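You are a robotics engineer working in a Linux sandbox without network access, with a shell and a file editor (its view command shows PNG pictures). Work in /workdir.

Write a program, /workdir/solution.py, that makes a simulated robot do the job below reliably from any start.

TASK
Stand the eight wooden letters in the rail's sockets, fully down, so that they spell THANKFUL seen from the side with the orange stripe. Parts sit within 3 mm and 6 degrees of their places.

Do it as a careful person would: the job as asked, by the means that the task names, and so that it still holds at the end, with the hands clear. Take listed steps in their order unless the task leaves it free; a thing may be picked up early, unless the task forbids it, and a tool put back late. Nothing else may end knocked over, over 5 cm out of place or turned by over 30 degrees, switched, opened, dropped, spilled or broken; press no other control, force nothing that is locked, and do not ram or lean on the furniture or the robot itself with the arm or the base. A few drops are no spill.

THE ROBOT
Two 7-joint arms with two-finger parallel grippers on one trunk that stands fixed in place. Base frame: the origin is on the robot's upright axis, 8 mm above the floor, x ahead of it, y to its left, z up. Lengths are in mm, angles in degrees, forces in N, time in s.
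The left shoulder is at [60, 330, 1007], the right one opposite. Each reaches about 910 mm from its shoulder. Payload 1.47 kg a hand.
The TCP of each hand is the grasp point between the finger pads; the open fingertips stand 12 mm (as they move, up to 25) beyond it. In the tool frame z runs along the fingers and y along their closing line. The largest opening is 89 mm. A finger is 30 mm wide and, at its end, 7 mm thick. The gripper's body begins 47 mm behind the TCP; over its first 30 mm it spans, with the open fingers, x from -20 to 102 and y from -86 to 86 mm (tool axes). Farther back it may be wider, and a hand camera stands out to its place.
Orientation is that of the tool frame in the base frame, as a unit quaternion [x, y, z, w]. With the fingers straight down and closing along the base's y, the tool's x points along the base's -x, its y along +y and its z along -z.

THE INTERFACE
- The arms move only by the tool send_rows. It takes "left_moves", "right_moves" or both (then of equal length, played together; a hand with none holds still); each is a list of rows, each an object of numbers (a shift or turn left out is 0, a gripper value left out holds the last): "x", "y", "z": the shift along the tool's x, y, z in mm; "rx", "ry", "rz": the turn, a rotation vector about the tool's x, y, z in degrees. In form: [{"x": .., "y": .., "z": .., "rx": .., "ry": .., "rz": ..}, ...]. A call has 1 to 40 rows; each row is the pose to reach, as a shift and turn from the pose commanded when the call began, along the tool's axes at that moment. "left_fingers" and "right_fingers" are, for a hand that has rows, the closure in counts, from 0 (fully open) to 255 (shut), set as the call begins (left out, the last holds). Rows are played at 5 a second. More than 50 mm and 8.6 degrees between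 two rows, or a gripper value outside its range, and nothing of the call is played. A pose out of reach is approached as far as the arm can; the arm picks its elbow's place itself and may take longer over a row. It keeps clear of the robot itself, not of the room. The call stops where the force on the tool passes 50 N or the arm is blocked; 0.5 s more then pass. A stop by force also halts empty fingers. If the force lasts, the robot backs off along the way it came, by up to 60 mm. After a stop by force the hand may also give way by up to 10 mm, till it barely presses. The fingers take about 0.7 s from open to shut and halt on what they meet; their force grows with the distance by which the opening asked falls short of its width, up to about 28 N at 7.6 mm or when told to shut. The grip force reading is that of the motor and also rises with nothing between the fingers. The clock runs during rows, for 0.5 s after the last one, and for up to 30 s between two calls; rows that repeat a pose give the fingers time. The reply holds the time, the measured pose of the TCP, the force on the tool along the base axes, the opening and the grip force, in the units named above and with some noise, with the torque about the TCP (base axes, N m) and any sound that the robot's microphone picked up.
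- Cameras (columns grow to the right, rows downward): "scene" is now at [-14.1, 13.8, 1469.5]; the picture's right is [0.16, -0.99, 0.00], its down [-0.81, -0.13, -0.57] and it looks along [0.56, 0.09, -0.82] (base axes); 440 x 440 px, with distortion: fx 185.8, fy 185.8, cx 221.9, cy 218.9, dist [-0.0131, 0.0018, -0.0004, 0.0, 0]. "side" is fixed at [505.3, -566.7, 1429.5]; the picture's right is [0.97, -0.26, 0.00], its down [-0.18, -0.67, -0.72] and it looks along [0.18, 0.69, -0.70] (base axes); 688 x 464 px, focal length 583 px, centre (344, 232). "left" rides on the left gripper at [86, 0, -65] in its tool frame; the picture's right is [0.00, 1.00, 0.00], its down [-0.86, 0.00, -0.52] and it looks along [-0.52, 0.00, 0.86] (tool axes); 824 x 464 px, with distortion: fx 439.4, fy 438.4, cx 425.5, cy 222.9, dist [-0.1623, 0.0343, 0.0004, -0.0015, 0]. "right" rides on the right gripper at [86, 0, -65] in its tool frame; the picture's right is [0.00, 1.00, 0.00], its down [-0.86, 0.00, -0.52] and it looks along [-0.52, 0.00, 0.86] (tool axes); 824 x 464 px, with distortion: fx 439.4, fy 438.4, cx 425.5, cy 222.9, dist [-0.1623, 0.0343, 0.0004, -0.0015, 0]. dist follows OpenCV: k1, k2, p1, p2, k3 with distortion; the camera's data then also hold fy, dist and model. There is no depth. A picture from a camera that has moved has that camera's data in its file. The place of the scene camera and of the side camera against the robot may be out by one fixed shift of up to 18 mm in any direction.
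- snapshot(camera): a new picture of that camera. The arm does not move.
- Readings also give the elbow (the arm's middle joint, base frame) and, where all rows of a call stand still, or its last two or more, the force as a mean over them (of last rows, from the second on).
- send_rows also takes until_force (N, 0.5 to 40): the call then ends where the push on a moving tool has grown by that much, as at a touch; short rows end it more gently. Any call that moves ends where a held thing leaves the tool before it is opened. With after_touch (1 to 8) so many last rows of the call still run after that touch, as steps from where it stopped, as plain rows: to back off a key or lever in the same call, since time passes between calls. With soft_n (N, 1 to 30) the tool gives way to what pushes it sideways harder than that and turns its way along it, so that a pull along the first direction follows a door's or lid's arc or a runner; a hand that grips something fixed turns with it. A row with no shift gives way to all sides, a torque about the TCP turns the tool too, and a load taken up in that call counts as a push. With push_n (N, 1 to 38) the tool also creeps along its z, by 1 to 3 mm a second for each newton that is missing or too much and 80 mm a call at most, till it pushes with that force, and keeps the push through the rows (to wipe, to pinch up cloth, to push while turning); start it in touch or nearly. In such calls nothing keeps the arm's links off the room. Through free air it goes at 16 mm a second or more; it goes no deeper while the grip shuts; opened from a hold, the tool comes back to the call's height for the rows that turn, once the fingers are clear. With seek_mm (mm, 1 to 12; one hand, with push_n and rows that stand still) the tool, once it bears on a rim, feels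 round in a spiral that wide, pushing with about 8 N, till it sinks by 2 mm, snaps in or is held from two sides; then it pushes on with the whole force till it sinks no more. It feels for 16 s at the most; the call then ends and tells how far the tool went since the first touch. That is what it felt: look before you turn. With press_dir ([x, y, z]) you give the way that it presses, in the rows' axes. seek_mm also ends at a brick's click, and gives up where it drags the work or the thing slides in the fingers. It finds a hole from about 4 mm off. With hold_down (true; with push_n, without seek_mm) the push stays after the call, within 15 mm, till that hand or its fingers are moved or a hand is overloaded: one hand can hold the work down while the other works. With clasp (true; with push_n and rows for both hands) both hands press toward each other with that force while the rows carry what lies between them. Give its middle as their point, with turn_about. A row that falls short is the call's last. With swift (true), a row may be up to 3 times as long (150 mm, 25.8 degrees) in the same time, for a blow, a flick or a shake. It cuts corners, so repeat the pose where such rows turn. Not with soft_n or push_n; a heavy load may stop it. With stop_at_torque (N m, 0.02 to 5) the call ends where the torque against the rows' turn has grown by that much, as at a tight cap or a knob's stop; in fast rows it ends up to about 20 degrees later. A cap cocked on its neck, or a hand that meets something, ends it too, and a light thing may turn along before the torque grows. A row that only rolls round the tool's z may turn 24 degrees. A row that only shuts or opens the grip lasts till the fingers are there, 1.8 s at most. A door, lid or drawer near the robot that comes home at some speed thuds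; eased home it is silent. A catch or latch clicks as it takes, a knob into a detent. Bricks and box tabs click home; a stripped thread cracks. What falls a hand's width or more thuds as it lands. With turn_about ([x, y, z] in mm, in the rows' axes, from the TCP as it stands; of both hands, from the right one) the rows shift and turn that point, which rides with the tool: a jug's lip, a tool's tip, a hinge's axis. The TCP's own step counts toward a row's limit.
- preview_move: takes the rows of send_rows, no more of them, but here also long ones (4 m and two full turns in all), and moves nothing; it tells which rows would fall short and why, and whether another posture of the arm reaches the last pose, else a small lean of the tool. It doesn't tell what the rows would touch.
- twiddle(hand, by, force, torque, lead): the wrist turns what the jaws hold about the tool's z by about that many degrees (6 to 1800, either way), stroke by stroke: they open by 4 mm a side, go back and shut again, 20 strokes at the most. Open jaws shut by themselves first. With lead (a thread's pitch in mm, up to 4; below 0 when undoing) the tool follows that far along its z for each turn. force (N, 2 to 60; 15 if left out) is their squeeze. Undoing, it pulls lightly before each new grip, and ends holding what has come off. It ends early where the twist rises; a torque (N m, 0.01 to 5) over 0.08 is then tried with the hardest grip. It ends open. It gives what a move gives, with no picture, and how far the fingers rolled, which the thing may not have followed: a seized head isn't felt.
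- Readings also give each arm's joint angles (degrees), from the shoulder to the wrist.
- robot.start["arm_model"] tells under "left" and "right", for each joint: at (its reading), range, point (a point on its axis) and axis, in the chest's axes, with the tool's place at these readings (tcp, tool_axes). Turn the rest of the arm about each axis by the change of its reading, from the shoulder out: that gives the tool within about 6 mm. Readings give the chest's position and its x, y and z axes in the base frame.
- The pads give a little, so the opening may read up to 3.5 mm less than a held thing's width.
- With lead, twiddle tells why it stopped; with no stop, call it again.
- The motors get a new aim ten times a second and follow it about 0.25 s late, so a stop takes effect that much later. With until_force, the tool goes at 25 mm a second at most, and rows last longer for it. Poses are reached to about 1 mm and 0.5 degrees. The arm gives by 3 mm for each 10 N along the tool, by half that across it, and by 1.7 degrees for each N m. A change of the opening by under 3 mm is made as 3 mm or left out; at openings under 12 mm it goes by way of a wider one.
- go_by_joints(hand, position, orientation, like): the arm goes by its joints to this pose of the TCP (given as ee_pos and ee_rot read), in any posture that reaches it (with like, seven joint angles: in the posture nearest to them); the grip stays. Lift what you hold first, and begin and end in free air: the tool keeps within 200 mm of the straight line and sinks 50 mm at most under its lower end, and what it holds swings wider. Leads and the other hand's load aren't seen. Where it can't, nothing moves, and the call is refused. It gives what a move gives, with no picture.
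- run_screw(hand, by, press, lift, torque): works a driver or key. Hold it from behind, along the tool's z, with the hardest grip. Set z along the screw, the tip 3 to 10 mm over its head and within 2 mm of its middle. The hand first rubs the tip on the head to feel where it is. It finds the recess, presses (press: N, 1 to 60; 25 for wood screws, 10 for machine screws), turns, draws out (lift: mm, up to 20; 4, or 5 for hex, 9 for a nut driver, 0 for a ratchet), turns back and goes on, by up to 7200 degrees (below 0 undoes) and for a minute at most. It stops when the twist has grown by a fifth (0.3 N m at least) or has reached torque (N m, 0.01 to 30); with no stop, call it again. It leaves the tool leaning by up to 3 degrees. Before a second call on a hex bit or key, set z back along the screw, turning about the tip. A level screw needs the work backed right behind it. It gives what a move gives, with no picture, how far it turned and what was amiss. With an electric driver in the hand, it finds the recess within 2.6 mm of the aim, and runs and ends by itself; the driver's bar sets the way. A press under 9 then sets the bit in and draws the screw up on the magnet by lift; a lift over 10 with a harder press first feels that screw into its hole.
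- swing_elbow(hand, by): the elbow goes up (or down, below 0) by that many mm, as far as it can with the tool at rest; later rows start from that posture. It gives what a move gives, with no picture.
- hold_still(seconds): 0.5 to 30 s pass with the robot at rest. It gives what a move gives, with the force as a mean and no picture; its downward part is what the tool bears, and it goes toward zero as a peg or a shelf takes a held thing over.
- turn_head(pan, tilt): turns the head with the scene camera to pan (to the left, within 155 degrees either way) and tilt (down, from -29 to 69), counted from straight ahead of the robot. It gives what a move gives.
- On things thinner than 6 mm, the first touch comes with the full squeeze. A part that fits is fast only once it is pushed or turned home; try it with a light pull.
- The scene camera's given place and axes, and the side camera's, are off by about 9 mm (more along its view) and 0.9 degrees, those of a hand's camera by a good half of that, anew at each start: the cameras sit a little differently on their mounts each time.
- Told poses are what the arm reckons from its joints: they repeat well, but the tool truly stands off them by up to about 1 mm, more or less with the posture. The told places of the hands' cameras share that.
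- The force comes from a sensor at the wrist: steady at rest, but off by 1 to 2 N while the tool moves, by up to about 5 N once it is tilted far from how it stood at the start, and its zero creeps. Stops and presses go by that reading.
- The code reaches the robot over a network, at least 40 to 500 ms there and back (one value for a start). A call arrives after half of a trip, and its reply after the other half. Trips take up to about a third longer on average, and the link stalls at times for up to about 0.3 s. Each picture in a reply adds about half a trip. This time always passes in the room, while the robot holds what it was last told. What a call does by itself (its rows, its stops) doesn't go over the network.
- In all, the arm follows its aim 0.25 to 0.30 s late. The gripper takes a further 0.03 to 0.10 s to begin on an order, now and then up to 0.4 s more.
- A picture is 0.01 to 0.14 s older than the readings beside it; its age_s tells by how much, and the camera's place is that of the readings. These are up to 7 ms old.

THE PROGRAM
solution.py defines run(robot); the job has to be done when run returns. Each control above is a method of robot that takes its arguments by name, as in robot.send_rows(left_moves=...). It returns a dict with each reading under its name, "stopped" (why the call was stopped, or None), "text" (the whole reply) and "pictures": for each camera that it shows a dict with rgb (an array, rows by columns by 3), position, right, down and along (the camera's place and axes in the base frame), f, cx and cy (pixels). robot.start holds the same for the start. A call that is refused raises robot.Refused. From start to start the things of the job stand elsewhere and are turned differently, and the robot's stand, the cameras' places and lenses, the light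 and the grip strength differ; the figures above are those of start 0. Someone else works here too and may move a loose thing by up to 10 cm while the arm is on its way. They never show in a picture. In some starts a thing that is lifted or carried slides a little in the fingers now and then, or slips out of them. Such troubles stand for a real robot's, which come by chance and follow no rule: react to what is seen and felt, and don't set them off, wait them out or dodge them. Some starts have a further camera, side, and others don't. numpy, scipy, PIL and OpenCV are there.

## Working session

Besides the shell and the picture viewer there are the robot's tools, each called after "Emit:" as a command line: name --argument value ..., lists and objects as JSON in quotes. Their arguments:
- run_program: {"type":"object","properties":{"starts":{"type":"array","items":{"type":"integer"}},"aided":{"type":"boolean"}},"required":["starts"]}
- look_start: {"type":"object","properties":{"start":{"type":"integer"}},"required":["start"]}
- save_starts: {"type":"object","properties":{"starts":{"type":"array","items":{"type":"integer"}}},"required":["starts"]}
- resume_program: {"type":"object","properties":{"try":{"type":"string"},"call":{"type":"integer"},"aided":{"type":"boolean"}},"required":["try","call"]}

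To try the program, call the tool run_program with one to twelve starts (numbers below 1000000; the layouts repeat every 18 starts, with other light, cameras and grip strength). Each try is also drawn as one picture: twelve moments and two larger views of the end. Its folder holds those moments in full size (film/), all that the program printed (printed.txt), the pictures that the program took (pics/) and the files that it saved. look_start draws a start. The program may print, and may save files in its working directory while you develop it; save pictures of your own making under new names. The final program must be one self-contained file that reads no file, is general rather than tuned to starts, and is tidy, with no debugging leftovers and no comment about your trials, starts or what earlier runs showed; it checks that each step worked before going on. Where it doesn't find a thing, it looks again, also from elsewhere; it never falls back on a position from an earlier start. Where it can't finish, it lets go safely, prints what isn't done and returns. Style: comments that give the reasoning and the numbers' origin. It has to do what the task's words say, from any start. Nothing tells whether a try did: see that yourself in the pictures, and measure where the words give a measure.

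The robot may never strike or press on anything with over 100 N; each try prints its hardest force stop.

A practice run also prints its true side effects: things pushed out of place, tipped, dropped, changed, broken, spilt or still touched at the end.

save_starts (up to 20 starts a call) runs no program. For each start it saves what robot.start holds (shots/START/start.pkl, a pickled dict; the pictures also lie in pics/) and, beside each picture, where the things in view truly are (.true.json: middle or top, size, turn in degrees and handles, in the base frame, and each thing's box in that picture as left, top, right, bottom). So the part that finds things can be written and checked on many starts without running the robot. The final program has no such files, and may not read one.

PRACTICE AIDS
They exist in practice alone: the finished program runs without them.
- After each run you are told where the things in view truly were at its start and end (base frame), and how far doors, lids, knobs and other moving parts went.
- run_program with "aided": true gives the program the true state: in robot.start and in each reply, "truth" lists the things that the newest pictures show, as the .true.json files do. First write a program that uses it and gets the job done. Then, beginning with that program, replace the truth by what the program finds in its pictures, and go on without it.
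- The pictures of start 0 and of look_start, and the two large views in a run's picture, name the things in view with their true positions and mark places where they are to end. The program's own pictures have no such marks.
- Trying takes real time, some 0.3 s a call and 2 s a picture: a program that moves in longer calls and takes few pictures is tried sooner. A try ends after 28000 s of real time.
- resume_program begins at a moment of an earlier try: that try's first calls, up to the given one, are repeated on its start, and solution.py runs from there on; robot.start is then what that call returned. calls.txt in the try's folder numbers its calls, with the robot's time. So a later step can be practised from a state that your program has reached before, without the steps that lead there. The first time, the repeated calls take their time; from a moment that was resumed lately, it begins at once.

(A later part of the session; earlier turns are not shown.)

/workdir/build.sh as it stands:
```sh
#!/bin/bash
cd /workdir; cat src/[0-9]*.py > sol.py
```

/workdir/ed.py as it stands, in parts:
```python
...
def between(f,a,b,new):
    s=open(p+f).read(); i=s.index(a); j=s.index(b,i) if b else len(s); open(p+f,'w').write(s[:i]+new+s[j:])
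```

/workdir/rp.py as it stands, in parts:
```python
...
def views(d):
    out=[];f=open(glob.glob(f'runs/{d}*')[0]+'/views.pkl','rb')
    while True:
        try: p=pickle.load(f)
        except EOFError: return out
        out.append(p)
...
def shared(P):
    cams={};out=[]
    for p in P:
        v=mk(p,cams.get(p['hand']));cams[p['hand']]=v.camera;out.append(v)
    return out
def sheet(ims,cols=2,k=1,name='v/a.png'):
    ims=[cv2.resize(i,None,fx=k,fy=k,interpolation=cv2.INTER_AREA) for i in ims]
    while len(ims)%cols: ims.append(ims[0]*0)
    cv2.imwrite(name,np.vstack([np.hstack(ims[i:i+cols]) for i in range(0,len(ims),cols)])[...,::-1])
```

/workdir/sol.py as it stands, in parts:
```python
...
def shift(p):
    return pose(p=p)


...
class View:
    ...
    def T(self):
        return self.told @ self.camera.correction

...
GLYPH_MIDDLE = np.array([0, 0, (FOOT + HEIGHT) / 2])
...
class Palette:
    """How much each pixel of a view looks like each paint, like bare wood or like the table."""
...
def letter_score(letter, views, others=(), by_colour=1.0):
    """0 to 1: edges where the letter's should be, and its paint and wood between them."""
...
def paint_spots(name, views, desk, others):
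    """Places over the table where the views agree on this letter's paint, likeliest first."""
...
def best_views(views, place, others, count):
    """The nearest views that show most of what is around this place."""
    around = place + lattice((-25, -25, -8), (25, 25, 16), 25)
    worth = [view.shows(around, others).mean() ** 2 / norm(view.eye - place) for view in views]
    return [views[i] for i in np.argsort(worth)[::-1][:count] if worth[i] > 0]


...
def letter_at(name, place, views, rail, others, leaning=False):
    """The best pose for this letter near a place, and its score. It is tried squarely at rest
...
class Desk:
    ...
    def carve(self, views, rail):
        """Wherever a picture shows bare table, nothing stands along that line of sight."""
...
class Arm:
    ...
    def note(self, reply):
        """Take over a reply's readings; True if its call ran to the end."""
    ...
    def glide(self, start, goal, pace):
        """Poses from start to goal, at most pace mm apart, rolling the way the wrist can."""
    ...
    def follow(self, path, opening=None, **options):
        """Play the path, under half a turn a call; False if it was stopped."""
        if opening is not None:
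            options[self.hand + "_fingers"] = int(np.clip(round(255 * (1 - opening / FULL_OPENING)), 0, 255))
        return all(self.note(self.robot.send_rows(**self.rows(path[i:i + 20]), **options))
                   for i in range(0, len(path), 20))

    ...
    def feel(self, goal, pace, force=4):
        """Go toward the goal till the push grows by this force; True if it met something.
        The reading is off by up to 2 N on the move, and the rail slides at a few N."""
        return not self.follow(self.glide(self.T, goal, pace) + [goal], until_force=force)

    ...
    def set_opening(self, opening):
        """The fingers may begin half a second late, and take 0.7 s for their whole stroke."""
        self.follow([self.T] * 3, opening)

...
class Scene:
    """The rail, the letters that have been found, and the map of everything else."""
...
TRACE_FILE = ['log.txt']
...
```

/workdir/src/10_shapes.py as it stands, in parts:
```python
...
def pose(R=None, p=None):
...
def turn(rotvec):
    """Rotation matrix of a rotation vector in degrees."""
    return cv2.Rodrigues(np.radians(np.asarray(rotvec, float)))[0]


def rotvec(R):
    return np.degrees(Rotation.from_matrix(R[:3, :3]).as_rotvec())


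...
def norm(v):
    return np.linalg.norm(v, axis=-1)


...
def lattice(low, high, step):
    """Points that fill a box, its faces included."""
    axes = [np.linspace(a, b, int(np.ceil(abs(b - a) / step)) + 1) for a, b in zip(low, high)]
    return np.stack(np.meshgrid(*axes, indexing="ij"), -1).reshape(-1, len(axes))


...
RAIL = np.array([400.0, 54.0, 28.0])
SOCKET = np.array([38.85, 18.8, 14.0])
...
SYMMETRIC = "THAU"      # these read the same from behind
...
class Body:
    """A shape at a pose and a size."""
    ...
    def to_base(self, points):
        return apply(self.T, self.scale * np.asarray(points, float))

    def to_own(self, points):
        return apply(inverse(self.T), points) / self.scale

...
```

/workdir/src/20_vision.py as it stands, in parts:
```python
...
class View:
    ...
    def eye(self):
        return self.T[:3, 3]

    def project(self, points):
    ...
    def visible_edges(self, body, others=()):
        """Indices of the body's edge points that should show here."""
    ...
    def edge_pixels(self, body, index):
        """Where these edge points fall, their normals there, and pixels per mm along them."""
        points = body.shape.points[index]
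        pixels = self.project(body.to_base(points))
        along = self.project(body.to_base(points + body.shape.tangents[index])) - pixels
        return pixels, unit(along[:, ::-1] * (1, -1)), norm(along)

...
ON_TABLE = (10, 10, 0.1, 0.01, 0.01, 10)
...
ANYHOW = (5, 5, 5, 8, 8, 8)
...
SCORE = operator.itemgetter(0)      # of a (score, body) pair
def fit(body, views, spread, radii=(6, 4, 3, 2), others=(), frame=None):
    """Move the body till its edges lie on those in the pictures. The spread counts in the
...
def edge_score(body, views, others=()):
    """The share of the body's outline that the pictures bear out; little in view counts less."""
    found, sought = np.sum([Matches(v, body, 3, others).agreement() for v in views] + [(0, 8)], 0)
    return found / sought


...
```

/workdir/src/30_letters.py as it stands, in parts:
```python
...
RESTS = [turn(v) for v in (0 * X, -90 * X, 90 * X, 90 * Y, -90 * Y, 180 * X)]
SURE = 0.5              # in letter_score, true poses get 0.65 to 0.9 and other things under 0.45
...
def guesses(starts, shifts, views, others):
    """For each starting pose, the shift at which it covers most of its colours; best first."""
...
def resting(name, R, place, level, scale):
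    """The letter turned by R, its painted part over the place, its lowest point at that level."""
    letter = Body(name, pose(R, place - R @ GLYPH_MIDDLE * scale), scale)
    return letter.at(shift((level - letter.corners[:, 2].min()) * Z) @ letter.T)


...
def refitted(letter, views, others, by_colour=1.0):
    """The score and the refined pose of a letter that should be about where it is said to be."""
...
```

```bash
cd /workdir && cat src/70_job.py src/90_dev.py; cat t9.py rp.py dg.py ed.py
```

```text
# ---------------------------------------------------------------- the job

class Job:
    # Views of each hand's half of the table: the aim (out to that side, toward the robot, from
    # the rail's middle), the heading (outward), the lean and the distance. Their spread of
    # directions is what fixes the cameras' mounts, and lets them see behind every letter.
    SURVEY = ((235, 95, 0, 33, 310), (150, 50, 45, 25, 260), (30, 60, -55, 42, 270), (110, 45, -15, 54, 290))
    OVER_LETTERS = 82       # the hand travels above any letter, wherever that may have been put
    BY_COLOUR = 0.3         # close up, shade and glare spoil the colours, so they count less

    def __init__(self, robot):
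        self.robot = robot
        self.arms = [Arm(robot, hand) for hand in HANDS]
        self.scene = None
        self.grips = {}
        self.load = None                        # (letter, grip) while a hand holds one
        self.shunned = collections.Counter()    # failures of each (arm, grip)
        self.surveys = 0
        JOB.append(self)  #DEV

    # ---- getting about

    def lifts(self, path):
        """How far each pose must rise for the hand and its load to pass 12 mm over everything."""
        desk = self.scene.desk
        heights = self.scene.heights(self.load and self.load[0].name)
        heights = cv2.dilate(heights, cv2.getStructuringElement(cv2.MORPH_ELLIPSE, (15, 15))) + 12
        if self.load:
            letter, grip = self.load
            box = letter.scale * lattice(letter.shape.low, letter.shape.high, 10)
            points = np.r_[hand_points(grip.width), apply(inverse(grip.T), box)]
        else:
            points = np.r_[hand_points(FULL_OPENING), hand_points(20)]
            heights = np.maximum(heights, self.OVER_LETTERS)
        placed = [apply(T, points) for T in path]
        return np.array([max(0, (desk.level + desk.read(heights, p) - p[:, 2]).max()) for p in placed])

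    def raised(self, T):
        return shift(self.lifts([T])[0] * Z) @ T

    def route(self, arm, start, goal):
        """Up, across and down. A letter is carried gently and no higher than it has to be."""
        pace = 22 if self.load else 44
        across = [start] + arm.glide(start, goal, pace)
        lifts = self.lifts(across)
        lifts = np.minimum(np.maximum.accumulate(lifts), np.maximum.accumulate(lifts[::-1])[::-1])
        # The arm lags and cuts corners, so each rise comes early and each descent late.
        lifts = ndimage.maximum_filter1d(lifts, 5)
        corners = [start] + [shift(lift * Z) @ T for lift, T in zip(lifts, across)] + [goal]
        return [T for a, b in zip(corners, corners[1:]) for T in arm.glide(a, b, pace + 1)] + [goal]

    def travel(self, arm, goal):
        """Go to the goal, or as near above it as is free; False if it is out of reach."""
        for other in self.arms:
            if other is not arm:
                self.park(other)
        goal = self.raised(goal)
        path = self.route(arm, arm.T, goal)
        reachable = arm.can_follow(path)
        if not self.load and (arm.tangled or not reachable):
            self.go_home(arm)
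            path = self.route(arm, arm.T, goal)
            reachable = arm.can_follow(path)
        if reachable and not arm.follow(path, None if self.load else FULL_OPENING):
            raise Mishap(f"the {arm.hand} arm was stopped on its way")
        return reachable

    def withdraw(self, arm, goal):
        if not arm.follow(self.route(arm, arm.T, goal)):
            raise Mishap(f"the {arm.hand} arm was stopped as it withdrew")

    def go_home(self, arm):
        """A move by the joints swings wide, so it begins only away from the table."""
        if self.scene:
            self.withdraw(arm, arm.home)
        arm.untangle()

    def park(self, arm):
        if not arm.parked:
            if arm.tangled:
                self.go_home(arm)
            self.withdraw(arm, arm.berth)

    # ---- looking

    def look(self, arm):
        view = arm.look()
        view.palette = Palette(view, self.scene.desk.front)
        return view

    def look_at(self, arm, aim, heading, lean, distance):
        """A list of the view toward an aim in the desk's frame; empty if that is out of reach."""
        desk = self.scene.desk
        T = arm.viewpoint(apply(desk.T, aim), heading_of(desk.T[:3, 1]) + heading, lean, distance)
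        return [self.look(arm)] if T is not None and self.travel(arm, T) else []

    def find_rail(self):
        """The rail's pose to about a centimetre, from two places high above."""
        sightings = {}
        for (heading, lean), arm in itertools.product(((-12, 55), (-40, 55), (15, 50), (-15, 30)), self.arms):
            self.go_home(arm)
            arm.move(pose(facing(heading * arm.side, lean), arm.home[:3, 3] + 50 * X))
            view = arm.look()
            rail = rail_in_view(view)
            if rail:
                sightings[view] = rail
            if len(sightings) == 2:
                return calibrate(sightings)
        raise Mishap("the rail wasn't found")

    def survey(self):
        """Look the whole table over, each time from somewhat other places, and map it anew."""
        old = self.scene = self.scene or Scene(self.find_rail())
        changes = np.random.default_rng(self.surveys).uniform(-1, 1, (len(self.SURVEY), 3))
        changes *= np.multiply((60, 35, 15), self.surveys > 0)
        self.surveys += 1
        views = [view for arm in sorted(self.arms, key=lambda arm: arm.parked)
                 for (out, near, heading, lean, distance), change in zip(self.SURVEY, changes)
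                 for view in self.look_at(arm, (-arm.side * (out + change[0]), change[1] - near, 0),
                                          arm.side * (heading + change[2]), lean, distance)]
        rail = rail_again(old.rail, views, old.riders()) if self.grips else self.measure_kit(views)
        if not rail:
            raise Mishap("the rail doesn't show")
        old.move_rail(rail)
        self.scene = Scene(rail)
        self.scene.take_stock(views, list(old.letters.values()))

    def measure_kit(self, views):
        """Calibrate on the rail while it is empty, and lay out the grips for its size."""
        sightings = {view: rail_in_view(view, self.scene.rail) for view in views}
        sightings = {view: rail for view, rail in sightings.items() if rail}
        rail = len(sightings) >= 5 and calibrate(sightings)
        if rail: trace('rail', len(sightings), len(views), rail.T[:3, 3], heading_of(rail.T[:3, 0]), rail.scale * 400, edge_score(rail, views))  #DEV
        if not rail or edge_score(rail, views) < 0.68:      # a true fit gets 0.8 or more
            self.scene = Scene(self.find_rail())
            return None
        self.grips = {name: grips_for(name, rail.scale) for name in WORD}
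        return rail

    def confirm(self, letter, view):
        """The letter's pose by a close view, which the scene takes over."""
        score, letter = refitted(letter, [view], self.scene.bodies(letter.name), self.BY_COLOUR)
        if score < SURE - 0.05:
            raise Mishap(f"the {letter.name} isn't where it should be")
        self.scene.letters[letter.name] = letter
        return letter

    def track_rail(self, view, others):
        """Follow the loose rail; gives its shift since it was last seen, or None if it is gone."""
        rail = fit(self.scene.rail, [view], ON_TABLE, WIDE, others)
        trace('  rail', edge_score(rail, [view], others), (rail.T - self.scene.rail.T)[:3, 3], apart(rail.T, self.scene.rail.T)[1])  #DEV
        if edge_score(rail, [view], others) < 0.5:
            return None
        change = rail.T @ inverse(self.scene.rail.T)
        self.scene.move_rail(rail)
        return change

    def check_grip(self, view):
        """Correct the grip by the picture. Between the pads a letter can only slide and swivel;
        the farther it seems to have gone, the more plainly that has to show."""
        letter, grip = self.load
        pads = view.tool @ shift((tip_reach(grip.width) - 8) * Z)
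        expected = view.tool @ inverse(grip.T)

        def rate(swivel, slide, spread, radii):
            guess = letter.at(pads @ pose(turn(swivel * Y), slide) @ inverse(pads) @ expected)
            fitted = fit(guess, [view], spread, radii, frame=pads)
            doubt = min(sum(apart(fitted.T, expected, MIDDLE)) / 120, 0.15)
            return letter_score(fitted, [view], by_colour=self.BY_COLOUR) - doubt, fitted

        score, held = rate(0, 0 * Z, (1, 0.7, 1, 0.5, 0.5, 0.5), (6, 4, 3, 2))
        swivels = (0, -8, 8) + (-18, 18, -30, 30, -45, 45, -60, 60, -80, 80) * bool(score < SURE)
        slipped = max((rate(swivel, slide, (4, 0.7, 4, 0.5, 6, 0.5), (24, 16) + WIDE)
                       for swivel in swivels for slide in (0 * Z, 8 * Z, 6 * X, -6 * X)), key=SCORE)
        if slipped[0] > max(score + 0.04, SURE - 0.08):
            held = slipped[1]
        d = inverse(pads) @ held.T @ inverse(expected) @ pads; trace('  in hand', letter.name, score, slipped[0], d[:3, 3], rotvec(d))  #DEV
        self.load = letter, grip.at(inverse(held.T) @ view.tool)
        return held

    # ---- handling

    def approach(self, step):
        """Go over the letter, in a posture from which the whole step is in reach."""
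        arm, grip, letter = step.arm, step.grip, self.scene.letters[step.name]
        taking, leaving = letter.T @ grip.T, step.goal @ grip.T
        for afresh in (False, True):
            if afresh:
                self.go_home(arm)
            if self.travel(arm, taking) and arm.can_follow(self.route(arm, taking, leaving)):
                return True
        return False

    def pick(self, step):
        """Take the letter; False, with nothing touched, if the plan has to be made anew."""
        arm, grip, name = step.arm, step.grip, step.name
        planned = self.scene.letters[name]
        if not self.approach(step):
            return False
        letter = self.confirm(planned, self.look(arm))
        if max(apart(letter.T, planned.T, MIDDLE)) > 6:
            return False
        goal = letter.T @ grip.T
        way_in = unit(Z - goal[2, 1] * goal[:3, 1])     # from above, but parallel to the pads
        above = shift(way_in * (arm.T[2, 3] - goal[2, 3]) / way_in[2]) @ goal
        arm.move(above, opening=grip.opening)
        if arm.feel(goal, 4):
            if apart(arm.T, goal)[0] > 4:
                raise Mishap(f"the fingers met something on their way to the {name}")
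            arm.move(shift(4 * Z) @ arm.T)      # they touched the table, and lengthen as they shut
        arm.set_opening(0)
        if abs(arm.opening - grip.width) > 4.5:
            raise Mishap(f"the fingers didn't close on the {name} as they should")
        self.load = letter, grip
        return True

    def bring(self, arm, goal):
        """Carry the letter as near above this pose as is free, and see how it sits in the hand."""
        if not self.travel(arm, goal @ self.load[1].T):
            raise Mishap(f"the {self.load[0].name}'s place is out of reach")
        view = self.look(arm)
        return view, self.check_grip(view)

    def tool_for(self, arm, goal):
        """The tool's pose that has the held letter at the goal, even if it has slid."""
        letter, grip = self.load
        tool = goal @ grip.T
        lowest = apply(tool, grip.points)[:, 2].min() - self.scene.desk.level
        if (arm.opening < 5 or tool[2, 2] > -0.5 or lowest < -4
                or self.scene.gap(apply(tool, HAND_POINTS), self.scene.bodies(letter.name)) <= 0):
            raise Mishap(f"the {letter.name} has slipped")
        return tool

    def let_go(self, arm, margin):
        arm.set_opening(arm.opening + margin)
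        self.load = None

    def look_back(self, arm):
        arm.move(self.raised(shift(30 * Z) @ arm.T), 10)
        arm.follow([arm.T], FULL_OPENING)
        return self.look(arm)

    def set_down(self, arm, goal):
        """Lower the held letter till the table bears it."""
        letter = self.load[0]
        self.bring(arm, goal)
        tool = self.tool_for(arm, goal)
        self.travel(arm, tool)
        if not arm.feel(shift(6 * Z) @ tool, 4):
            arm.feel(shift(-6 * Z) @ tool, 1.5, 3)
        trace('  set down', letter.name, (arm.T - tool)[:3, 3])  #DEV
        if arm.T[2, 3] - tool[2, 3] > 12:
            raise Mishap(f"something is in the way where the {letter.name} should be set down")
        self.let_go(arm, 12)
        self.scene.letters[letter.name] = letter.at(goal)
        self.confirm(letter.at(goal), self.look_back(arm))

    def enter_socket(self, arm, goal, spare):
        """Lower the held letter into its socket, to within `spare` of the floor. Gives the
        socket's pose as last seen, and whether the foot went in."""
        scene, (letter, grip) = self.scene, self.load
        # From a little short of the socket the camera sees it free, and the foot against the
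        # table. With both in one picture, the errors of camera and arm cancel.
        back = -40 * scene.desk.T[:3, 1] - (not grip.by_flanks) * 30 * (goal @ grip.T)[:3, 0] * (1, 1, 0)
        view, held = self.bring(arm, shift(back + 26 * Z) @ goal)
        change = self.track_rail(view, scene.bodies(letter.name)[1:] + [held])
        if change is None:
            raise Mishap("the rail isn't where it was")
        goal = change @ goal
        tool, sole = self.tool_for(arm, goal), inverse(self.load[1].T)[:3, 3]
        depth = SOCKET[2] * letter.scale
        if not self.travel(arm, tool) or arm.feel(shift((depth + 4) * Z) @ tool, 4):
            trace('  met something', (arm.T - tool)[:3, 3])  #DEV
            return goal, False
        # Play and bevel forgive 1.4 mm. Beyond that, try beside it, most of all where it can swivel.
        across = tool[:3, 1]
        for a, b in ((0, 0), (1.8, 0), (-1.8, 0), (0, 1.6), (0, -1.6), (3.6, 0), (-3.6, 0)):
            aim = shift(a * np.cross(Z, across) + b * across) @ tool
            arm.home_in(shift((depth + 3) * Z) @ aim, sole)
            arm.feel(shift((spare or -5) * Z) @ aim, 1.5)
            trace('  peck', letter.name, a, b, (arm.T - aim)[:3, 3])  #DEV
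            if arm.opening < 5:
                raise Mishap(f"the {letter.name} slipped out of the fingers")
            if arm.T[2, 3] - tool[2, 3] < depth - 2.5:
                return goal, True
        return goal, False

    def press_home(self, arm, letter, grip):
        """Push on the letter's head with the fingertips; gives how far it then stands proud."""
        opening = max(grip.width - 14, 0)
        corner = (-14, 0, tip_reach(opening))
        head = apply(letter.T, (grip.T[0, 3], 0, HEIGHT * letter.scale))
        tool = shift(head - apply(arm.T, corner)) @ arm.T
        arm.move(shift(14 * Z) @ arm.T, 10)
        arm.move(shift(18 * Z) @ tool, 10, opening)
        arm.feel(shift(-6 * Z) @ tool, 2)
        return arm.T[2, 3] - tool[2, 3]

    def seat(self, arm, goal):
        letter, grip = self.load
        # Only the last 3 mm of a finger fit the 9 mm between two letters. By then the socket
        # guides the foot, so the letter is let go there and pressed home afterwards.
        spare = SHALLOW - 3 if grip.by_flanks and grip.use == ANY_SOCKET else 0
        goal, entered = self.enter_socket(arm, goal, spare)
        if not entered:
            goal, entered = self.enter_socket(arm, goal, spare)
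        if not entered:
            raise Mishap(f"the {letter.name} didn't find its socket")
        proud = (arm.T @ inverse(self.load[1].T) - goal)[2, 3]
        self.let_go(arm, 4 if spare else 10)
        letter = self.scene.letters[letter.name] = letter.at(goal)
        if proud > 2:
            proud = self.press_home(arm, letter, grip)
            trace('  pressed', proud)  #DEV
        view = self.look_back(arm)
        self.track_rail(view, self.scene.bodies()[1:])
        letter = self.scene.letters[letter.name]
        # From above, touch tells the depth better than the picture does.
        if max(apart(self.confirm(letter, view).T, letter.T, MIDDLE)) < 4.5 and abs(proud) < 2:
            self.scene.letters[letter.name] = letter

    def carry_out(self, step):
        self.shunned[step.arm, step.grip] += 1      # till it has worked
        if self.pick(step):
            (self.seat if step.into_socket else self.set_down)(step.arm, step.goal)
            self.shunned[step.arm, step.grip] -= 1

    def free_hand(self, step):
        """After a mishap: put down what the hand still holds, and lift it clear."""
        arm = step.arm
        arm.follow([arm.T] * 2)         # emptied fingers take a moment to shut
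        if self.load and arm.opening > 5:
            origin = self.load[0].T @ step.grip.T
            aside = plan(self.scene, step.name, self.arms, self.grips[step.name], self.shunned, 6,
                         (arm, self.load[1]))
            if aside:
                with contextlib.suppress(Mishap):
                    self.set_down(arm, aside.goal)
            if self.load:               # however it hangs, there was room where it came from
                with contextlib.suppress(Mishap):
                    self.travel(arm, shift(30 * Z) @ origin)
                arm.feel(shift((origin[2, 3] - arm.T[2, 3] - 25) * Z) @ arm.T, 3)
        self.load = None
        arm.set_opening(max(step.grip.opening, arm.opening + 6))
        arm.move(self.raised(arm.T), 10)

    def next_step(self):
        """Easy letters go first, which makes room for turning the others."""
        scene = self.scene
        waiting = [name for name in scene.letters if not scene.seated(name) and not scene.blocked(name)]
        # The L has a good hold by its flanks only low down, where a seated U would be in the way.
        keen = [name for name in waiting if name != "U" or "L" not in waiting]
        for names, most_moves, limit in ((keen, 1, 2.4), (keen, 5, np.inf), (waiting, 5, np.inf)):
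            steps = [plan(scene, name, self.arms, self.grips[name], self.shunned, most_moves) for name in names]
            steps = [step for step in steps if step and step.cost < limit]
            if steps:
                return min(steps, key=lambda step: step.cost)
        return None

    def work(self):
        """The job is done only when a fresh survey shows every letter in its socket."""
        stale = True
        for _ in range(50):
            step = None
            try:
                if stale:
                    if self.surveys > 4: return  #DEV
                    self.survey()
                    if len(self.scene.riders()) == len(WORD):
                        return
                step = self.next_step()
                if step: trace('STEP', step.name, describe(step.arm, step.grip, self.scene.letters[step.name].T, step.goal), step.into_socket)  #DEV
                stale = step is None
                if step:
                    self.carry_out(step)
            except Mishap as mishap:
                print(f"Looking again: {mishap}.")
                trace('MISHAP', mishap)  #DEV
                stale = True
                if step:
                    self.free_hand(step)


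def run(robot):
    job = Job(robot)
    job.work()
    for arm in job.arms:
        job.withdraw(arm, arm.berth)
    print("not seated:", [name for name in WORD if not job.scene.seated(name)])


import pickle, time
np.set_printoptions(precision=2, suppress=True, linewidth=200)
LOG = []
TRACE_FILE = ['log.txt']
COUNT = [0]
def trace(*a):
    s = ' '.join(f'{x:.2f}' if isinstance(x, float) else str(x) for x in a)
    if TRACE_FILE[0] is None: print(s)
    elif TRACE_FILE[0]: open(TRACE_FILE[0], 'a').write(s + '\n')
def keep(arm, picture):
    COUNT[0] += 1
    d = dict(picture, rgb=cv2.imencode('.png', np.asarray(picture['rgb']))[1], hand=arm.hand, opening=arm.opening, told=arm.camera.told, correction=arm.camera.correction, table=arm.camera.table_colour)
    sc = JOB[0].scene if JOB else None
    if sc: d.update(rail=(sc.rail.T, sc.rail.scale), letters={n: b.T for n, b in sc.letters.items()})
    pickle.dump(d, open('views.pkl', 'ab'))
    trace('  picture', COUNT[0] - 1)
JOB = []
def describe(arm, grip, A, B):
    lean = np.degrees(np.arccos(np.clip(-grip.T[2, 2], -1, 1)))
    f = lambda T: '%.0f,%.0f/t%.0f r%.0f' % (*T[:2, 3], np.degrees(np.arccos(min(1, -T[2, 2]))), arm.roll(T)[1])
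    return f"{arm.hand[0]} {'W' if grip.by_flanks else 'T'}{lean:.0f}{'tfa'[grip.use]} {f(A @ grip.T)}>{f(B @ grip.T)}"
from rp import *
P=views('010_start5');cor={p['hand']:p['correction'] for p in P[10:]}
for p in P[2:10]: p['correction']=cor[p['hand']]
V=shared(P[2:10]);rail=Body('rail',*P[10]['rail']);sc=Scene(rail);d=sc.desk
for v in V: v.palette=Palette(v,d.front)
d.carve(V,rail)
cv2.imwrite('v/a.png',np.rot90(np.uint8(np.dstack([d.bare*200,d.search_area.repeat(3,0).repeat(3,1)[:541,:321]*90,np.minimum(d.clutter*3,255)]))))
for p in itertools.islice(paint_spots('K',V,d,[rail]),3): print(p);letter_at('K',p,V,rail,[rail])
from t1 import *
import sol
sol.TRACE_FILE[0]=None
def views(d):
    out=[];f=open(glob.glob(f'runs/{d}*')[0]+'/views.pkl','rb')
    while True:
        try: p=pickle.load(f)
        except EOFError: return out
        out.append(p)
def mk(p,cam=None):
    if cam is None:
        cam=Camera.__new__(Camera);cam.told=p['told'];cam.correction=p['correction'];cam.table_colour=p['table']
    v=View(dict(p,rgb=cv2.imdecode(p['rgb'],1)),cam,p['opening']);v.p=p
    if 'rail' in p:
        v.rail=Body('rail',*p['rail']);v.letters={n:Body(n,T,v.rail.scale) for n,T in p['letters'].items()}
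        v.palette=Palette(v,Desk(v.rail).front)
    return v
def shared(P):
    cams={};out=[]
    for p in P:
        v=mk(p,cams.get(p['hand']));cams[p['hand']]=v.camera;out.append(v)
    return out
def sheet(ims,cols=2,k=1,name='v/a.png'):
    ims=[cv2.resize(i,None,fx=k,fy=k,interpolation=cv2.INTER_AREA) for i in ims]
    while len(ims)%cols: ims.append(ims[0]*0)
    cv2.imwrite(name,np.vstack([np.hstack(ims[i:i+cols]) for i in range(0,len(ims),cols)])[...,::-1])
# digest of run logs; -v prints every step, else only steps with something odd
import sys,re,glob,numpy as np
v='-v' in sys.argv
num=lambda s:[float(x) for x in re.findall(r'-?\d+\.?\d*',s)]
for d in sorted(sum((glob.glob(f'runs/{a}*') for a in sys.argv[1:] if a!='-v'),[])):
    steps=[['',False]];sv=False;pic=0;low=[]
    for l in open(d+'/log.txt'):
        l=l.rstrip();s=steps[-1];n=num(l)
        if l.startswith('  picture'): pic=int(n[0])
        elif l.startswith('STEP'): steps.append([f'#{pic+1} '+' '.join(l.split()[1:4])+('*' if 'True' in l else ''),False]);sv=False
        elif l.startswith('rail'): steps.append([f'#{pic} '+re.sub(r' +',' ',l),False]);sv=True
        elif l.startswith('MISHAP') or l.startswith('  met'): s[0]+=' !'+l[:70];s[1]=True
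        elif l.startswith('preview'): s[0]+=' pv'
        elif l.startswith('  admit'):
            s[0]+=f' {l.split()[1]}{n[0]*100:.0f}';s[1]|=n[0]<.62
        elif l.startswith('  refit') and not sv:
            sc=max(n[:-7]);s[0]+=f' ~{sc:.2f}/{np.linalg.norm(n[-4:-1]):.1f}';s[1]|=sc<.55 or np.linalg.norm(n[-4:-1])>2.5
        elif l.startswith('  in hand'):
            s[0]+=f' h{n[0]:.2f},{n[1]:.2f}({n[2]:.1f},{n[3]:.1f},{n[4]:.1f};{n[6]:.0f})';s[1]|=n[0]<.5 or np.linalg.norm(n[2:5])>2.5 or abs(n[6])>2
        elif l.startswith('  rail'): s[0]+=f' r{n[0]:.2f}/{np.linalg.norm(n[1:4]):.1f}';s[1]|=n[0]<.62 or np.linalg.norm(n[1:4])>2.5
        elif l.startswith('  peck'): s[0]+=f' p{n[4]:.1f}';s[1]|=n[0]!=0 or n[4]<-2 or n[4]>8.5
        elif l.startswith('  set down'): s[0]+=f' d{n[2]:.1f}';s[1]|=abs(n[2])>2
        elif l.startswith('  pressed'): s[0]+=f' P{n[0]:.1f}';s[1]|=abs(n[0])>2
        elif l.startswith('  note'): s[0]+=' '+l[7:];s[1]=True
    print('==',d[5:],sum('*' in s[0] or ' d' in s[0] for s in steps),'steps',pic,'pictures')
    for s,odd in steps[1:]:
        if v or odd: print(' ',s)
p='/workdir/src/'
def sub(f,*pairs):
    s=open(p+f).read()
    for a,b in zip(pairs[::2],pairs[1::2]):
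        assert s.count(a)==1,(f,a,s.count(a)); s=s.replace(a,b)
    open(p+f,'w').write(s)
def between(f,a,b,new):
    s=open(p+f).read(); i=s.index(a); j=s.index(b,i) if b else len(s); open(p+f,'w').write(s[:i]+new+s[j:])
```

```bash
cd /workdir && cat t1.py; cat > t9.py <<'E'
from rp import *
P=views('010_start5');cor={p['hand']:p['correction'] for p in P[10:]}
for p in P[2:10]: p['correction']=cor[p['hand']]
V=shared(P[2:10]);rail=Body('rail',*P[10]['rail']);sc=Scene(rail);d=sc.desk
for v in V: v.palette=Palette(v,d.front)
d.carve(V,rail)
K=[Body('K',p['letters']['K'],rail.scale) for p in P if 'letters' in p and 'K' in p['letters']][0]
print(K.centre,rotvec(K.T),K.to_base(GLYPH_MIDDLE))
place=next(paint_spots('K',V,d,[rail]))
vs=best_views(V,place,[rail],4)
print([V.index(v) for v in vs],letter_score(K,vs,[rail]),edge_score(K,vs,[rail]),[letter_score(K,[v],[rail]) for v in V])
s,L=letter_at('K',place,V,rail,[rail])
ims=[]
for v in vs:
    c=np.int32(v.project(place));im=np.uint8(v.rgb).copy()
    for im in (im,np.uint8(np.dstack([v.palette['K'],v.palette['wood'],v.palette['table']])*255)):
        im=cv2.copyMakeBorder(im,80,80,80,80,0)[c[1]:c[1]+160,c[0]:c[0]+160];im=cv2.resize(im,None,fx=2,fy=2)
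        for q in v.edge_pixels(K,v.visible_edges(K))[0]: cv2.circle(im,tuple(np.int32((q-c+80)*2)),1,(255,255,255),-1)
        ims.append(im)
sheet(ims,4)
E
python t9.py
```

```text
import pickle,glob,time,sys
from sol import *
np.set_printoptions(precision=2,suppress=True,linewidth=200)
def load(d):
    S=pickle.load(open(d+'/shots.pkl','rb')); tr=pickle.load(open(d+'/truth.pkl','rb'))
    M=pose(np.array([[0,-.8558,-.5173],[1,0,0],[0,-.5173,.8558]]),[86.2,0,-64.8])
    cams={h:Camera(told_camera_pose(S[i]['pictures'][h])@inverse(M),S[i]['pictures'][h]) for i,h in enumerate(HANDS)}
    return S,tr,cams
if __name__=='__main__':
  for d in sorted(glob.glob('runs/005_*')):
    S,tr,cams=load(d)
    V=[View(s['pictures'][s['cam']],cams[s['cam']],88.8) for s in S]
    t=time.time()
    r=spot_rail(V[:2],763,(500,-500),(900,400),[a+b for a in(-90,90) for b in range(-30,31,3)],(.93,1,1.07))
    t1=time.time()
    r2=calibrate(V,r)
    T=tr[0]
    print(d[9:],r.T[:2,3]-T['centre'][:2],'|',r2.T[:3,3]-[*T['centre'][:2],T['foot_top_z'][0]],round(heading_of(r2.T[:3,0])-T['yaw'],1),round(r2.scale*400-T['size'][0],1),np.array([edge_score(r2,[v]) for v in V]).round(1),round(t1-t,1),round(time.time()-t1,1))
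    pickle.dump((r2.T,r2.scale,{h:c.correction for h,c in cams.items()}),open(d+'/cal.pkl','wb'))
def true_bodies(tr,z,k):
    out={}
    for ch,t in zip(WORD,[t for t in tr if t['name']=='wooden letter']):
        R=turn(t['yaw']*Z)@turn(-t['tilt']*X); c=np.array([*t['centre'][:2],z+(9 if t['tilt'] else 32)*k])
        out[ch]=Body(ch,pose(R,c-R@MIDDLE*k),k)
    return out
def calibrated(d):
    S,tr,cams=load(d); T,k,cor=pickle.load(open(d+'/cal.pkl','rb'))
    for h in cams: cams[h].correction=cor[h]
    return [View(s['pictures'][s['cam']],cams[s['cam']],88.8) for s in S],Body('rail',T,k),tr
def draw(v,bodies,z=1,box=None):
    im=np.clip(v.rgb*(0.75+.25*v.clear[...,None]),0,255).astype(np.uint8)
    im=cv2.resize(im,None,fx=z,fy=z,interpolation=cv2.INTER_CUBIC)
    for b in bodies:
        px=v.edge_pixels(b,v.visible_edges(b,[o for o in bodies if o is not b]))[0]
        for u in px: cv2.circle(im,tuple(np.int32(np.round((u+.5)*z-.5))),1 if z>1 else 0,(255,0,255),-1)
    if box: im=im[box[1]*z:box[3]*z,box[0]*z:box[2]*z]
    return im
[592.5  139.98 764.96] [-0.01 -0.02 17.89] [592.5  139.99 772.32]
[1, 0, 6] 0.7813393957597659 0.7813393957597659 [np.float64(0.714691054104818), np.float64(0.7917129391636818), np.float64(0.0), np.float64(0.0), np.float64(0.0), np.float64(0.0), np.float64(0.59743180035377), np.float64(0.0)]
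  refit K [0.22 0.26 0.16 0.15] [581.22 139.16 749.54] [ 2.95  1.23 -2.07] 6.14Traceback (most recent call last):
  File "/workdir/t9.py", line 17, in <module>
    im=cv2.copyMakeBorder(im,80,80,80,80,0)[c[1]:c[1]+160,c[0]:c[0]+160];im=cv2.resize(im,None,fx=2,fy=2)
                                                                            ~~~~~~~~~~^^^^^^^^^^^^^^^^^^^
cv2.error: OpenCV(4.12.0) /io/opencv/modules/imgproc/src/resize.cpp:4208: error: (-215:Assertion failed) !ssize.empty() in function 'resize'
```

View /workdir/v/a.png

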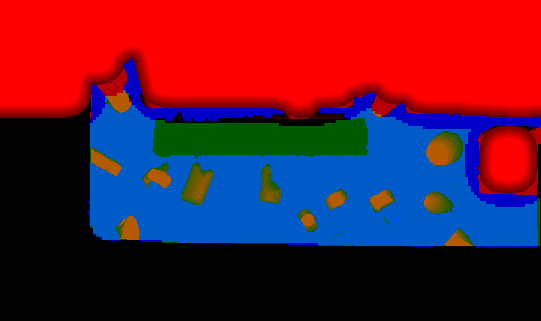

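```bash
cd /workdir && sed -i 's/c=np.int32(v.project(place));/c=np.clip(np.int32(v.project(place)),0,(823,463));print(v.project(place));/' t9.py && python t9.py
```

```text
[592.5  139.98 764.96] [-0.01 -0.02 17.89] [592.5  139.99 772.32]
[1, 0, 6] 0.7813393957597659 0.7813393957597659 [np.float64(0.714691054104818), np.float64(0.7917129391636818), np.float64(0.0), np.float64(0.0), np.float64(0.0), np.float64(0.0), np.float64(0.59743180035377), np.float64(0.0)]
  refit K [0.22 0.26 0.16 0.15] [581.22 139.16 749.54] [ 2.95  1.23 -2.07] 6.14
[134.32 247.74]
[385.59 336.25]
[ 60.72 -22.66]
```

View /workdir/v/a.png

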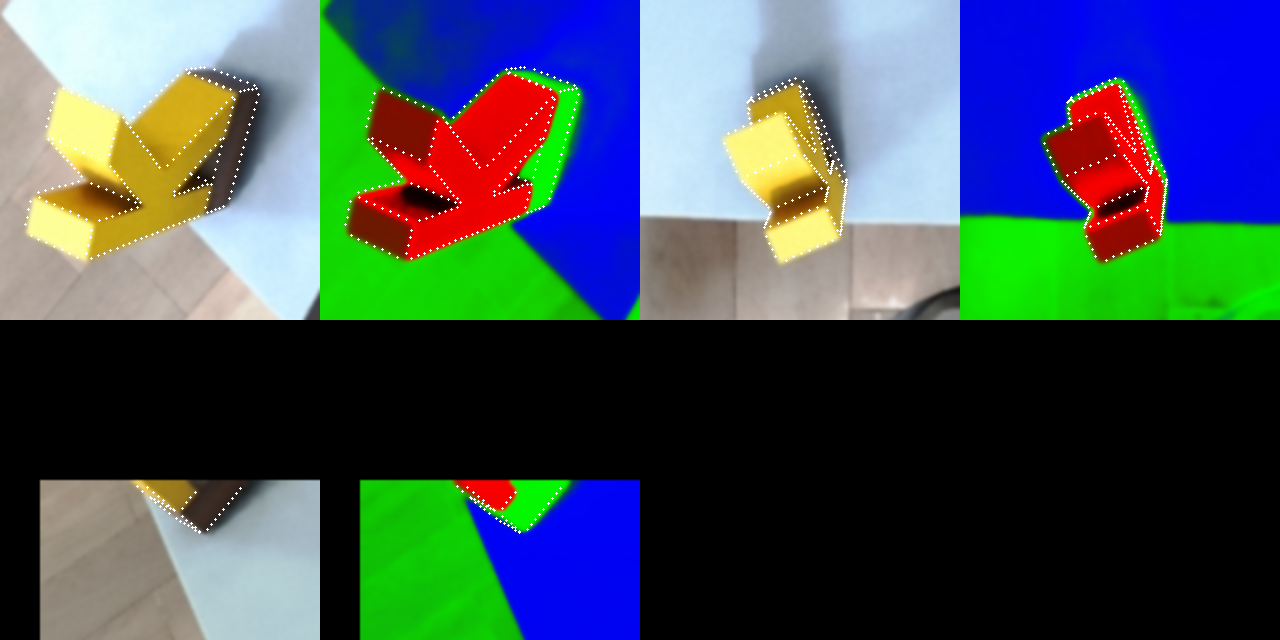

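```bash
cd /workdir && python - <<'E'
from ed import *
between('30_letters.py','def letter_at','def refitted','''def letter_at(name, place, views, rail, others, leaning=False):
    """The best pose for this letter near a place, and its score. It is tried squarely at rest
    on the table or the rail, or else leaning in any way."""
    views = best_views(views, place, others, 4)
    others = [body for body in others if body is rail or norm(body.centre - place) < 150]
    if leaning:
        turns = Rotation.random(500 if name in SYMMETRIC else 1000, random_state=0).as_matrix()
        groups = [[Body(name, pose(R, place - R @ GLYPH_MIDDLE * rail.scale), rail.scale) for R in turns]]
        shifts, spread, count = lattice((-12, -12, -12), (12, 12, 12), 4), ANYHOW, 20
    else:
        rests = [(R, 0) for R in RESTS]
        if (np.abs(rail.to_own(place)) < rail.shape.high + 25)[:2].all():
            rests += [(np.eye(3), RAIL[2] - SOCKET[2])] + [(R, RAIL[2]) for R in RESTS]
        groups = ([resting(name, turn(yaw * Z) @ R, place, rail.to_base(level * Z)[2], rail.scale)
                   for yaw in range(0, 180 if name in SYMMETRIC and abs(R[2, 2]) > 0.5 else 360, 15)]
                  for R, level in rests)
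        shifts, spread, count = lattice((-24, -24, 0), (24, 24, 0), 3), ON_TABLE, 4
    # A wooden floor behind it can lure the colours to a wrong rest, so each gets its own tries.
    rated = []
    for starts in groups:
        fits = [fit(letter, views, spread, others=others)
                for letter in guesses(starts, shifts, views[:3], others)[:count]]
        rated += [(letter_score(letter, views, others), letter) for letter in fits]
        if max(rated, key=SCORE)[0] > SURE + 0.2:
            break
    return refitted(max(rated, key=SCORE)[1], views, others)


''')
E
./build.sh; python t9.py | tail -4; cat t3.py; (time python t3.py 0) > v/t3a.txt 2>&1 & (python t3.py 1 > v/t3b.txt 2>&1); wait; grep -v -e refit -e admit v/t3a.txt v/t3b.txt | cut -c1-220
```

```text
  refit K [0.78 0.78 0.44 0.43] [592.27 140.08 764.56] [-0.25  0.17 -0.58] 0.02
[134.32 247.74]
[385.59 336.25]
[ 60.72 -22.66]
from t1 import *
for d in sorted(glob.glob('runs/005_*'))[int(sys.argv[1])::2]:
    V,rail,tr=calibrated(d);B=true_bodies(tr,rail.T[2,3],rail.scale);t=time.time()
    desk=Desk(rail)
    for v in V: v.palette=Palette(v,desk.front)
    desk.carve(V,rail)
    cv2.imwrite(f'v/m_{d[14:]}.png',np.rot90(np.uint8(np.dstack([desk.bare*200,desk.search_area.repeat(3,0).repeat(3,1)[:541,:321]*90,np.minimum(desk.clutter*3,255)]))))
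    out=[];found=[rail]
    for n in 'KNUATHFL':
        best=(0,None)
        for i,p in enumerate(itertools.islice(paint_spots(n,V,desk,found),10)):
            r=letter_at(n,p,V,rail,found)
            if r[0]>best[0]: best=r
            if r[0]>.65: break
            out.append(f'({r[0]:.1f}@%.0f,%.0f,%.0f)'%tuple(apply(inverse(desk.T),p)) if i<1 or r[0]>.45 else '.')
        b=best[1];found.append(b);e=apart(b.T,B[n].T,MIDDLE);a=min(e[1],180-e[1]) if n in SYMMETRIC else e[1]
        fl=letter_score(fit(b.at(b.T@pose(turn(180*Z))),V,ON_TABLE),best_views(V,p,found[:-1],4),found[:-1])
        out.append(f"{n}{best[0]:.2f}"+(f" ERR{e[0]:.0f},{a:.0f}" if e[0]>2.5 or a>2 else ''))
    print(d[9:],*out,round(time.time()-t))
v/t3a.txt:start1 K0.80 N0.78 U0.75 A0.77 T0.81 H0.89 F0.81 L0.84 5
v/t3a.txt:start11 K0.76 N0.79 U0.72 A0.75 T0.79 H0.86 F0.82 L0.77 6
v/t3a.txt:start2 K0.84 N0.83 U0.82 A0.78 T0.82 H0.79 F0.82 L0.76 5
v/t3a.txt:start3 K0.75 N0.73 U0.75 A0.79 T0.76 H0.76 F0.77 L0.76 5
v/t3a.txt:start6 K0.78 N0.80 (0.1@338,-126,17) U0.84 A0.82 T0.83 H0.90 F0.82 L0.79 6
v/t3a.txt:start8 K0.86 N0.82 U0.87 A0.71 T0.83 H0.89 F0.84 L0.79 5
v/t3a.txt:
v/t3a.txt:real	0m32.820s
v/t3a.txt:user	0m32.327s
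v/t3a.txt:sys	0m0.284s
v/t3b.txt:start10 K0.75 N0.75 (0.1@350,-78,25) U0.81 A0.70 T0.74 H0.82 F0.71 L0.75 8
v/t3b.txt:start18 K0.81 N0.79 U0.85 A0.71 T0.73 (0.6@110,-84,49) H0.90 F0.79 L0.83 6
v/t3b.txt:start22 K0.83 N0.80 (0.2@380,-90,25) U0.78 A0.76 T0.80 (0.4@-178,84,25) . H0.89 (0.4@-178,84,33) F0.84 L0.83 9
v/t3b.txt:start5 K0.84 N0.86 U0.83 A0.78 T0.81 H0.90 F0.80 L0.83 5
v/t3b.txt:start7 K0.74 N0.73 U0.77 A0.66 T0.76 H0.85 F0.80 L0.75 6
v/t3b.txt:start9 K0.84 N0.80 U0.69 A0.70 (0.2@332,-18,41) T0.75 H0.89 F0.79 L0.78 7
```

```bash
cd /workdir && d=$(ls -d runs/010_start5*); sed -n 286,298p $d/calls.txt | cut -c1-260; grep -n "STEP U" $d/log.txt; n=$(grep -n "STEP U" $d/log.txt | tail -1 | cut -d: -f1); sed -n "$n,+14p" $d/log.txt | cut -c1-200; python dg.py -v 010
```

```text
286 530.7 s send_rows
287 531.0 s preview_move
288 531.2 s snapshot
289 532.7 s send_rows
290 535.1 s send_rows
291 536.9 s send_rows
292 537.1 s preview_move
293 539.6 s send_rows
294 540.9 s send_rows
295 542.6 s send_rows
296 543.8 s send_rows
297 544.1 s preview_move
298 546.5 s send_rows
369:STEP U l W25a 712,172/t25 r-26>744,-12/t25 r24 True
STEP U l W25a 712,172/t25 r-26>744,-12/t25 r24 True
    l 530.70 [711.9 172.3 842.7] 88.90 [-0.3, -0.3, 0.0] [ 23  34 -12  98  35  27 -49] 
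  picture 43
  refit U [0.82 0.82] [716.25 168.45 764.05] [-0.29 -0.37  0.05] 0.86
    l 532.70 [711.  171.3 843. ] 54.00 [-0.4, -0.1, 0.0] [ 23  34 -12  99  35  27 -48] 
    l 535.10 [711.3 172.4 814.7] 54.00 [-0.4, -0.3, 0.0] [ 22  37 -10  99  37  24 -50] 
    l 536.90 [711.4 172.7 814.9] 39.90 [-0.4, -0.1, 0.0] [ 21  37 -10  99  37  24 -51] 
    l 539.60 [709.6 111.3 855.6] 0.00 [-0.2, 0.0, 0.0] [ 33  35 -17  96  27  26 -25] stopped in row 10 (left hand): the held thing left the tool; the commanded pose is now the measured one
MISHAP the left arm was stopped on its way
    l 540.90 [709.6 111.4 855.5] 0.00 [-0.4, -0.1, 0.0] [ 33  35 -17  96  27  27 -25] 
    l 542.60 [709.6 111.4 855.5] 54.00 [-0.5, -0.1, 0.1] [ 33  35 -17  96  27  27 -25] 
    l 543.80 [709.6 111.4 855.6] 54.00 [-0.4, -0.1, 0.0] [ 33  35 -17  96  27  27 -25] 
    l 546.50 [653.9 119.  939.4] 88.90 [-0.4, 0.0, 0.0] [ 48  17 -29 116  18  16  -9] 
  picture 44
    l 550.80 [678.4  59.4 895.7] 88.90 [-0.2, -0.4, 0.1] [ 64  47 -49  82  14  51  58] 
== 010_start18 14 steps 61 pictures
  #9 rail 8 8 [782.72 63.45 726.67] -76.42 380.99 0.93 H90 K86 U83 A81 N81 L80 F74 T73
  #10 F r W31f* ~0.76/0.8 h0.65,0.51(-1.0,0.2,0.9;-0) r0.89/0.4 p-0.3 r0.89/0.4 ~0.85/1.0
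  #13 N l W25f* ~0.88/0.8 h0.80,0.80(-0.5,0.7,0.1;0) r0.90/0.6 p-1.8 r0.88/0.2 ~0.83/0.4
  #16 A l T25a* ~0.83/0.5 h0.82,0.54(-0.2,0.3,-0.3;0) r0.89/0.4 p11.6 p12.3 p13.1 p13.1 p13.1 p12.8 p13.3 h0.81,0.70(-0.3,0.0,0.2;0) r0.88/0.4 p-0.4 r0.86/0.2 ~0.60/0.5
  #20 K l W31a* ~0.85/0.5 h0.77,0.77(-0.7,0.4,0.9;-0) r0.89/0.7 p5.8 P1.0 r0.88/0.5 ~0.74/0.9
  #23 T r T10a ~0.84/0.9 h0.67,0.68(-0.1,0.4,-0.5;0) d0.1 ~0.83/1.1
  #26 T l T18a* ~0.85/0.5 h0.78,0.78(0.1,0.4,-0.1;-0) r0.88/0.7 p-0.5 r0.84/0.3 ~0.82/0.7
  #29 H l W90t ~0.86/0.9 h0.83,0.84(-0.7,0.6,-0.2;-0) d0.3 ~0.88/1.2
  #32 H l W54t ~0.89/0.2 h0.60,0.81(-1.6,0.5,-0.2;-0) d0.0 ~0.73/1.4
  #35 H l T18a* ~0.84/0.8 h0.69,0.69(-1.0,0.5,0.1;-0) r0.87/0.4 p11.0 p12.7 p11.1 p11.6 p12.7 p12.3 p12.5 h0.69,0.69(-0.1,0.0,0.1;-0) r0.84/0.5 p-0.7 r0.74/0.2 ~0.76/0.5
  #39 L l W120t ~0.74/0.5 h0.70,0.70(0.8,0.4,0.7;-0) d0.4 ~0.81/1.0
  #42 L r W54t ~0.83/1.2 h0.65,0.65(-0.8,0.0,-0.7;0) d-0.5 ~0.78/0.5
  #45 L r W31f* ~0.71/0.7 h0.61,0.61(-0.6,-0.0,0.4;0) r0.87/0.8 p-1.7 r0.85/0.6 ~0.71/0.4
  #48 U l W10t ~0.86/0.7 h0.71,0.72(-0.2,0.6,0.3;1) d0.0 ~0.87/0.7
  #51 U r W31a* ~0.68/0.9 h0.73,0.53(-0.9,0.3,1.4;0) r0.82/0.3 p6.8 P0.7 r0.76/0.4 ~0.75/0.4
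  #61 rail again 0.88 0.88 [783.63 63.14 727.36] -76.10 H84 N82 T77 F75 U75 A75 K73 L71
== 010_start5 13 steps 77 pictures
  #9 rail 8 8 [ 737.03 -136.32 731.63] 83.82 420.42 0.89 H91 F87 T83 L83 N79 A79 U78
  #10 T r T0a* ~0.89/1.1 h0.82,0.82(-0.4,0.2,0.6;0) r0.86/0.7 p-0.5 r0.87/0.1 ~0.86/1.0
  #13 A r T10a* ~0.82/0.7 h0.78,0.78(-0.2,0.5,0.5;0) r0.89/0.4 p-0.9 r0.91/0.1 ~0.78/0.5
  #16 F r T18a* ~0.85/0.5 h0.75,0.75(-0.2,0.4,0.7;-0) r0.89/0.2 p-0.5 r0.91/0.3 ~0.84/0.6
  #19 N l T10a ~0.84/2.8 h0.42,0.72(-7.4,0.0,13.1;0) d-2.7 ~0.83/2.4
  #22 N r T18a* ~0.88/1.5 h0.78,0.78(-0.5,0.3,0.0;-0) r0.86/0.2 p12.2 P-4.1 r0.91/0.2 ~0.76/0.8
  #25 H l W105t ~0.79/0.9 h0.89,0.89(0.2,-0.1,1.2;0) d-0.4 ~0.81/1.3
  #28 H r W45t ~0.82/0.8 h0.70,0.70(-0.6,0.4,0.6;0) d-0.4 ~0.85/0.7
  #31 H r T10a* ~0.90/0.9 h0.76,0.78(-0.5,0.3,2.3;-1) r0.83/0.3 p-0.7 r0.91/0.1 ~0.89/0.5
  #34 L r W105t ~0.63/0.7 h0.79,0.79(-0.7,0.3,0.8;-1) d-0.6 ~0.76/0.4
  #37 L l W36t ~0.74/1.3 h0.47,0.49(0.0,-0.2,-0.3;-0) d-0.4 ~0.88/1.1
  #40 L l W18f* ~0.87/1.1 h0.66,0.66(-0.8,0.1,0.2;1) r0.90/0.6 p12.6 p13.1 p-1.3 r0.87/0.5 ~0.69/0.6
  #43 U l W25a* ~0.82/0.5 !MISHAP the left arm was stopped on its way
  #51 rail again 0.81 0.81 [ 736.54 -136.04 731.55] 83.82 H83 N77 A77 F73 T73 L69
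  #58 rail again 0.89 0.89 [ 736.61 -135.98 731.56] 83.80 H84 T79 F79 N78 A78 L75
  #66 rail again 0.78 0.78 [ 736.32 -135.85 731.52] 83.94 H86 A80 N77 T77 L69 F66
  #74 rail again 0.89 0.89 [ 736.53 -135.81 731.61] 83.82 H85 N80 T78 A78 L77 F75 K85
  #75 K l W31a* ~0.74/0.9 h0.82,0.82(-0.7,0.2,1.2;-0) r0.94/0.1 p7.0 P2.0 r0.93/0.2 ~0.83/0.7
```

```bash
cd /workdir && cat > exp1.py <<'E'

def run(robot):
    DEPTH, OPEN = @D@, @O@
    TRACE_FILE[0]=None
    arm = Arm.__new__(Arm); arm.robot=robot; arm.hand='left'; arm.side=1; arm.shoulder=np.array([60,330,1007.]); arm.note(robot.start)
    g = pose(arm.T[:3,:3], [711.3,172.4,814.7-DEPTH])
    arm.feel(g,4); arm.set_opening(OPEN)
    print(robot.hold_still(seconds=0.5)['left_grasp_force'])
    up=shift((41+DEPTH*0)*Z)@arm.T
    end=pose(turn(50*Z)@up[:3,:3], [705,-12,up[2,3]])
    arm.follow(arm.glide(arm.T,up,22)+arm.glide(up,end,22)+[end])
    arm.follow([arm.T]*5)
E
mk(){ cat sol.py exp1.py | sed "s/@D@/$1/;s/@O@/$2/" > solution.py; }; mk 0 38
```

```text
(no output)
```

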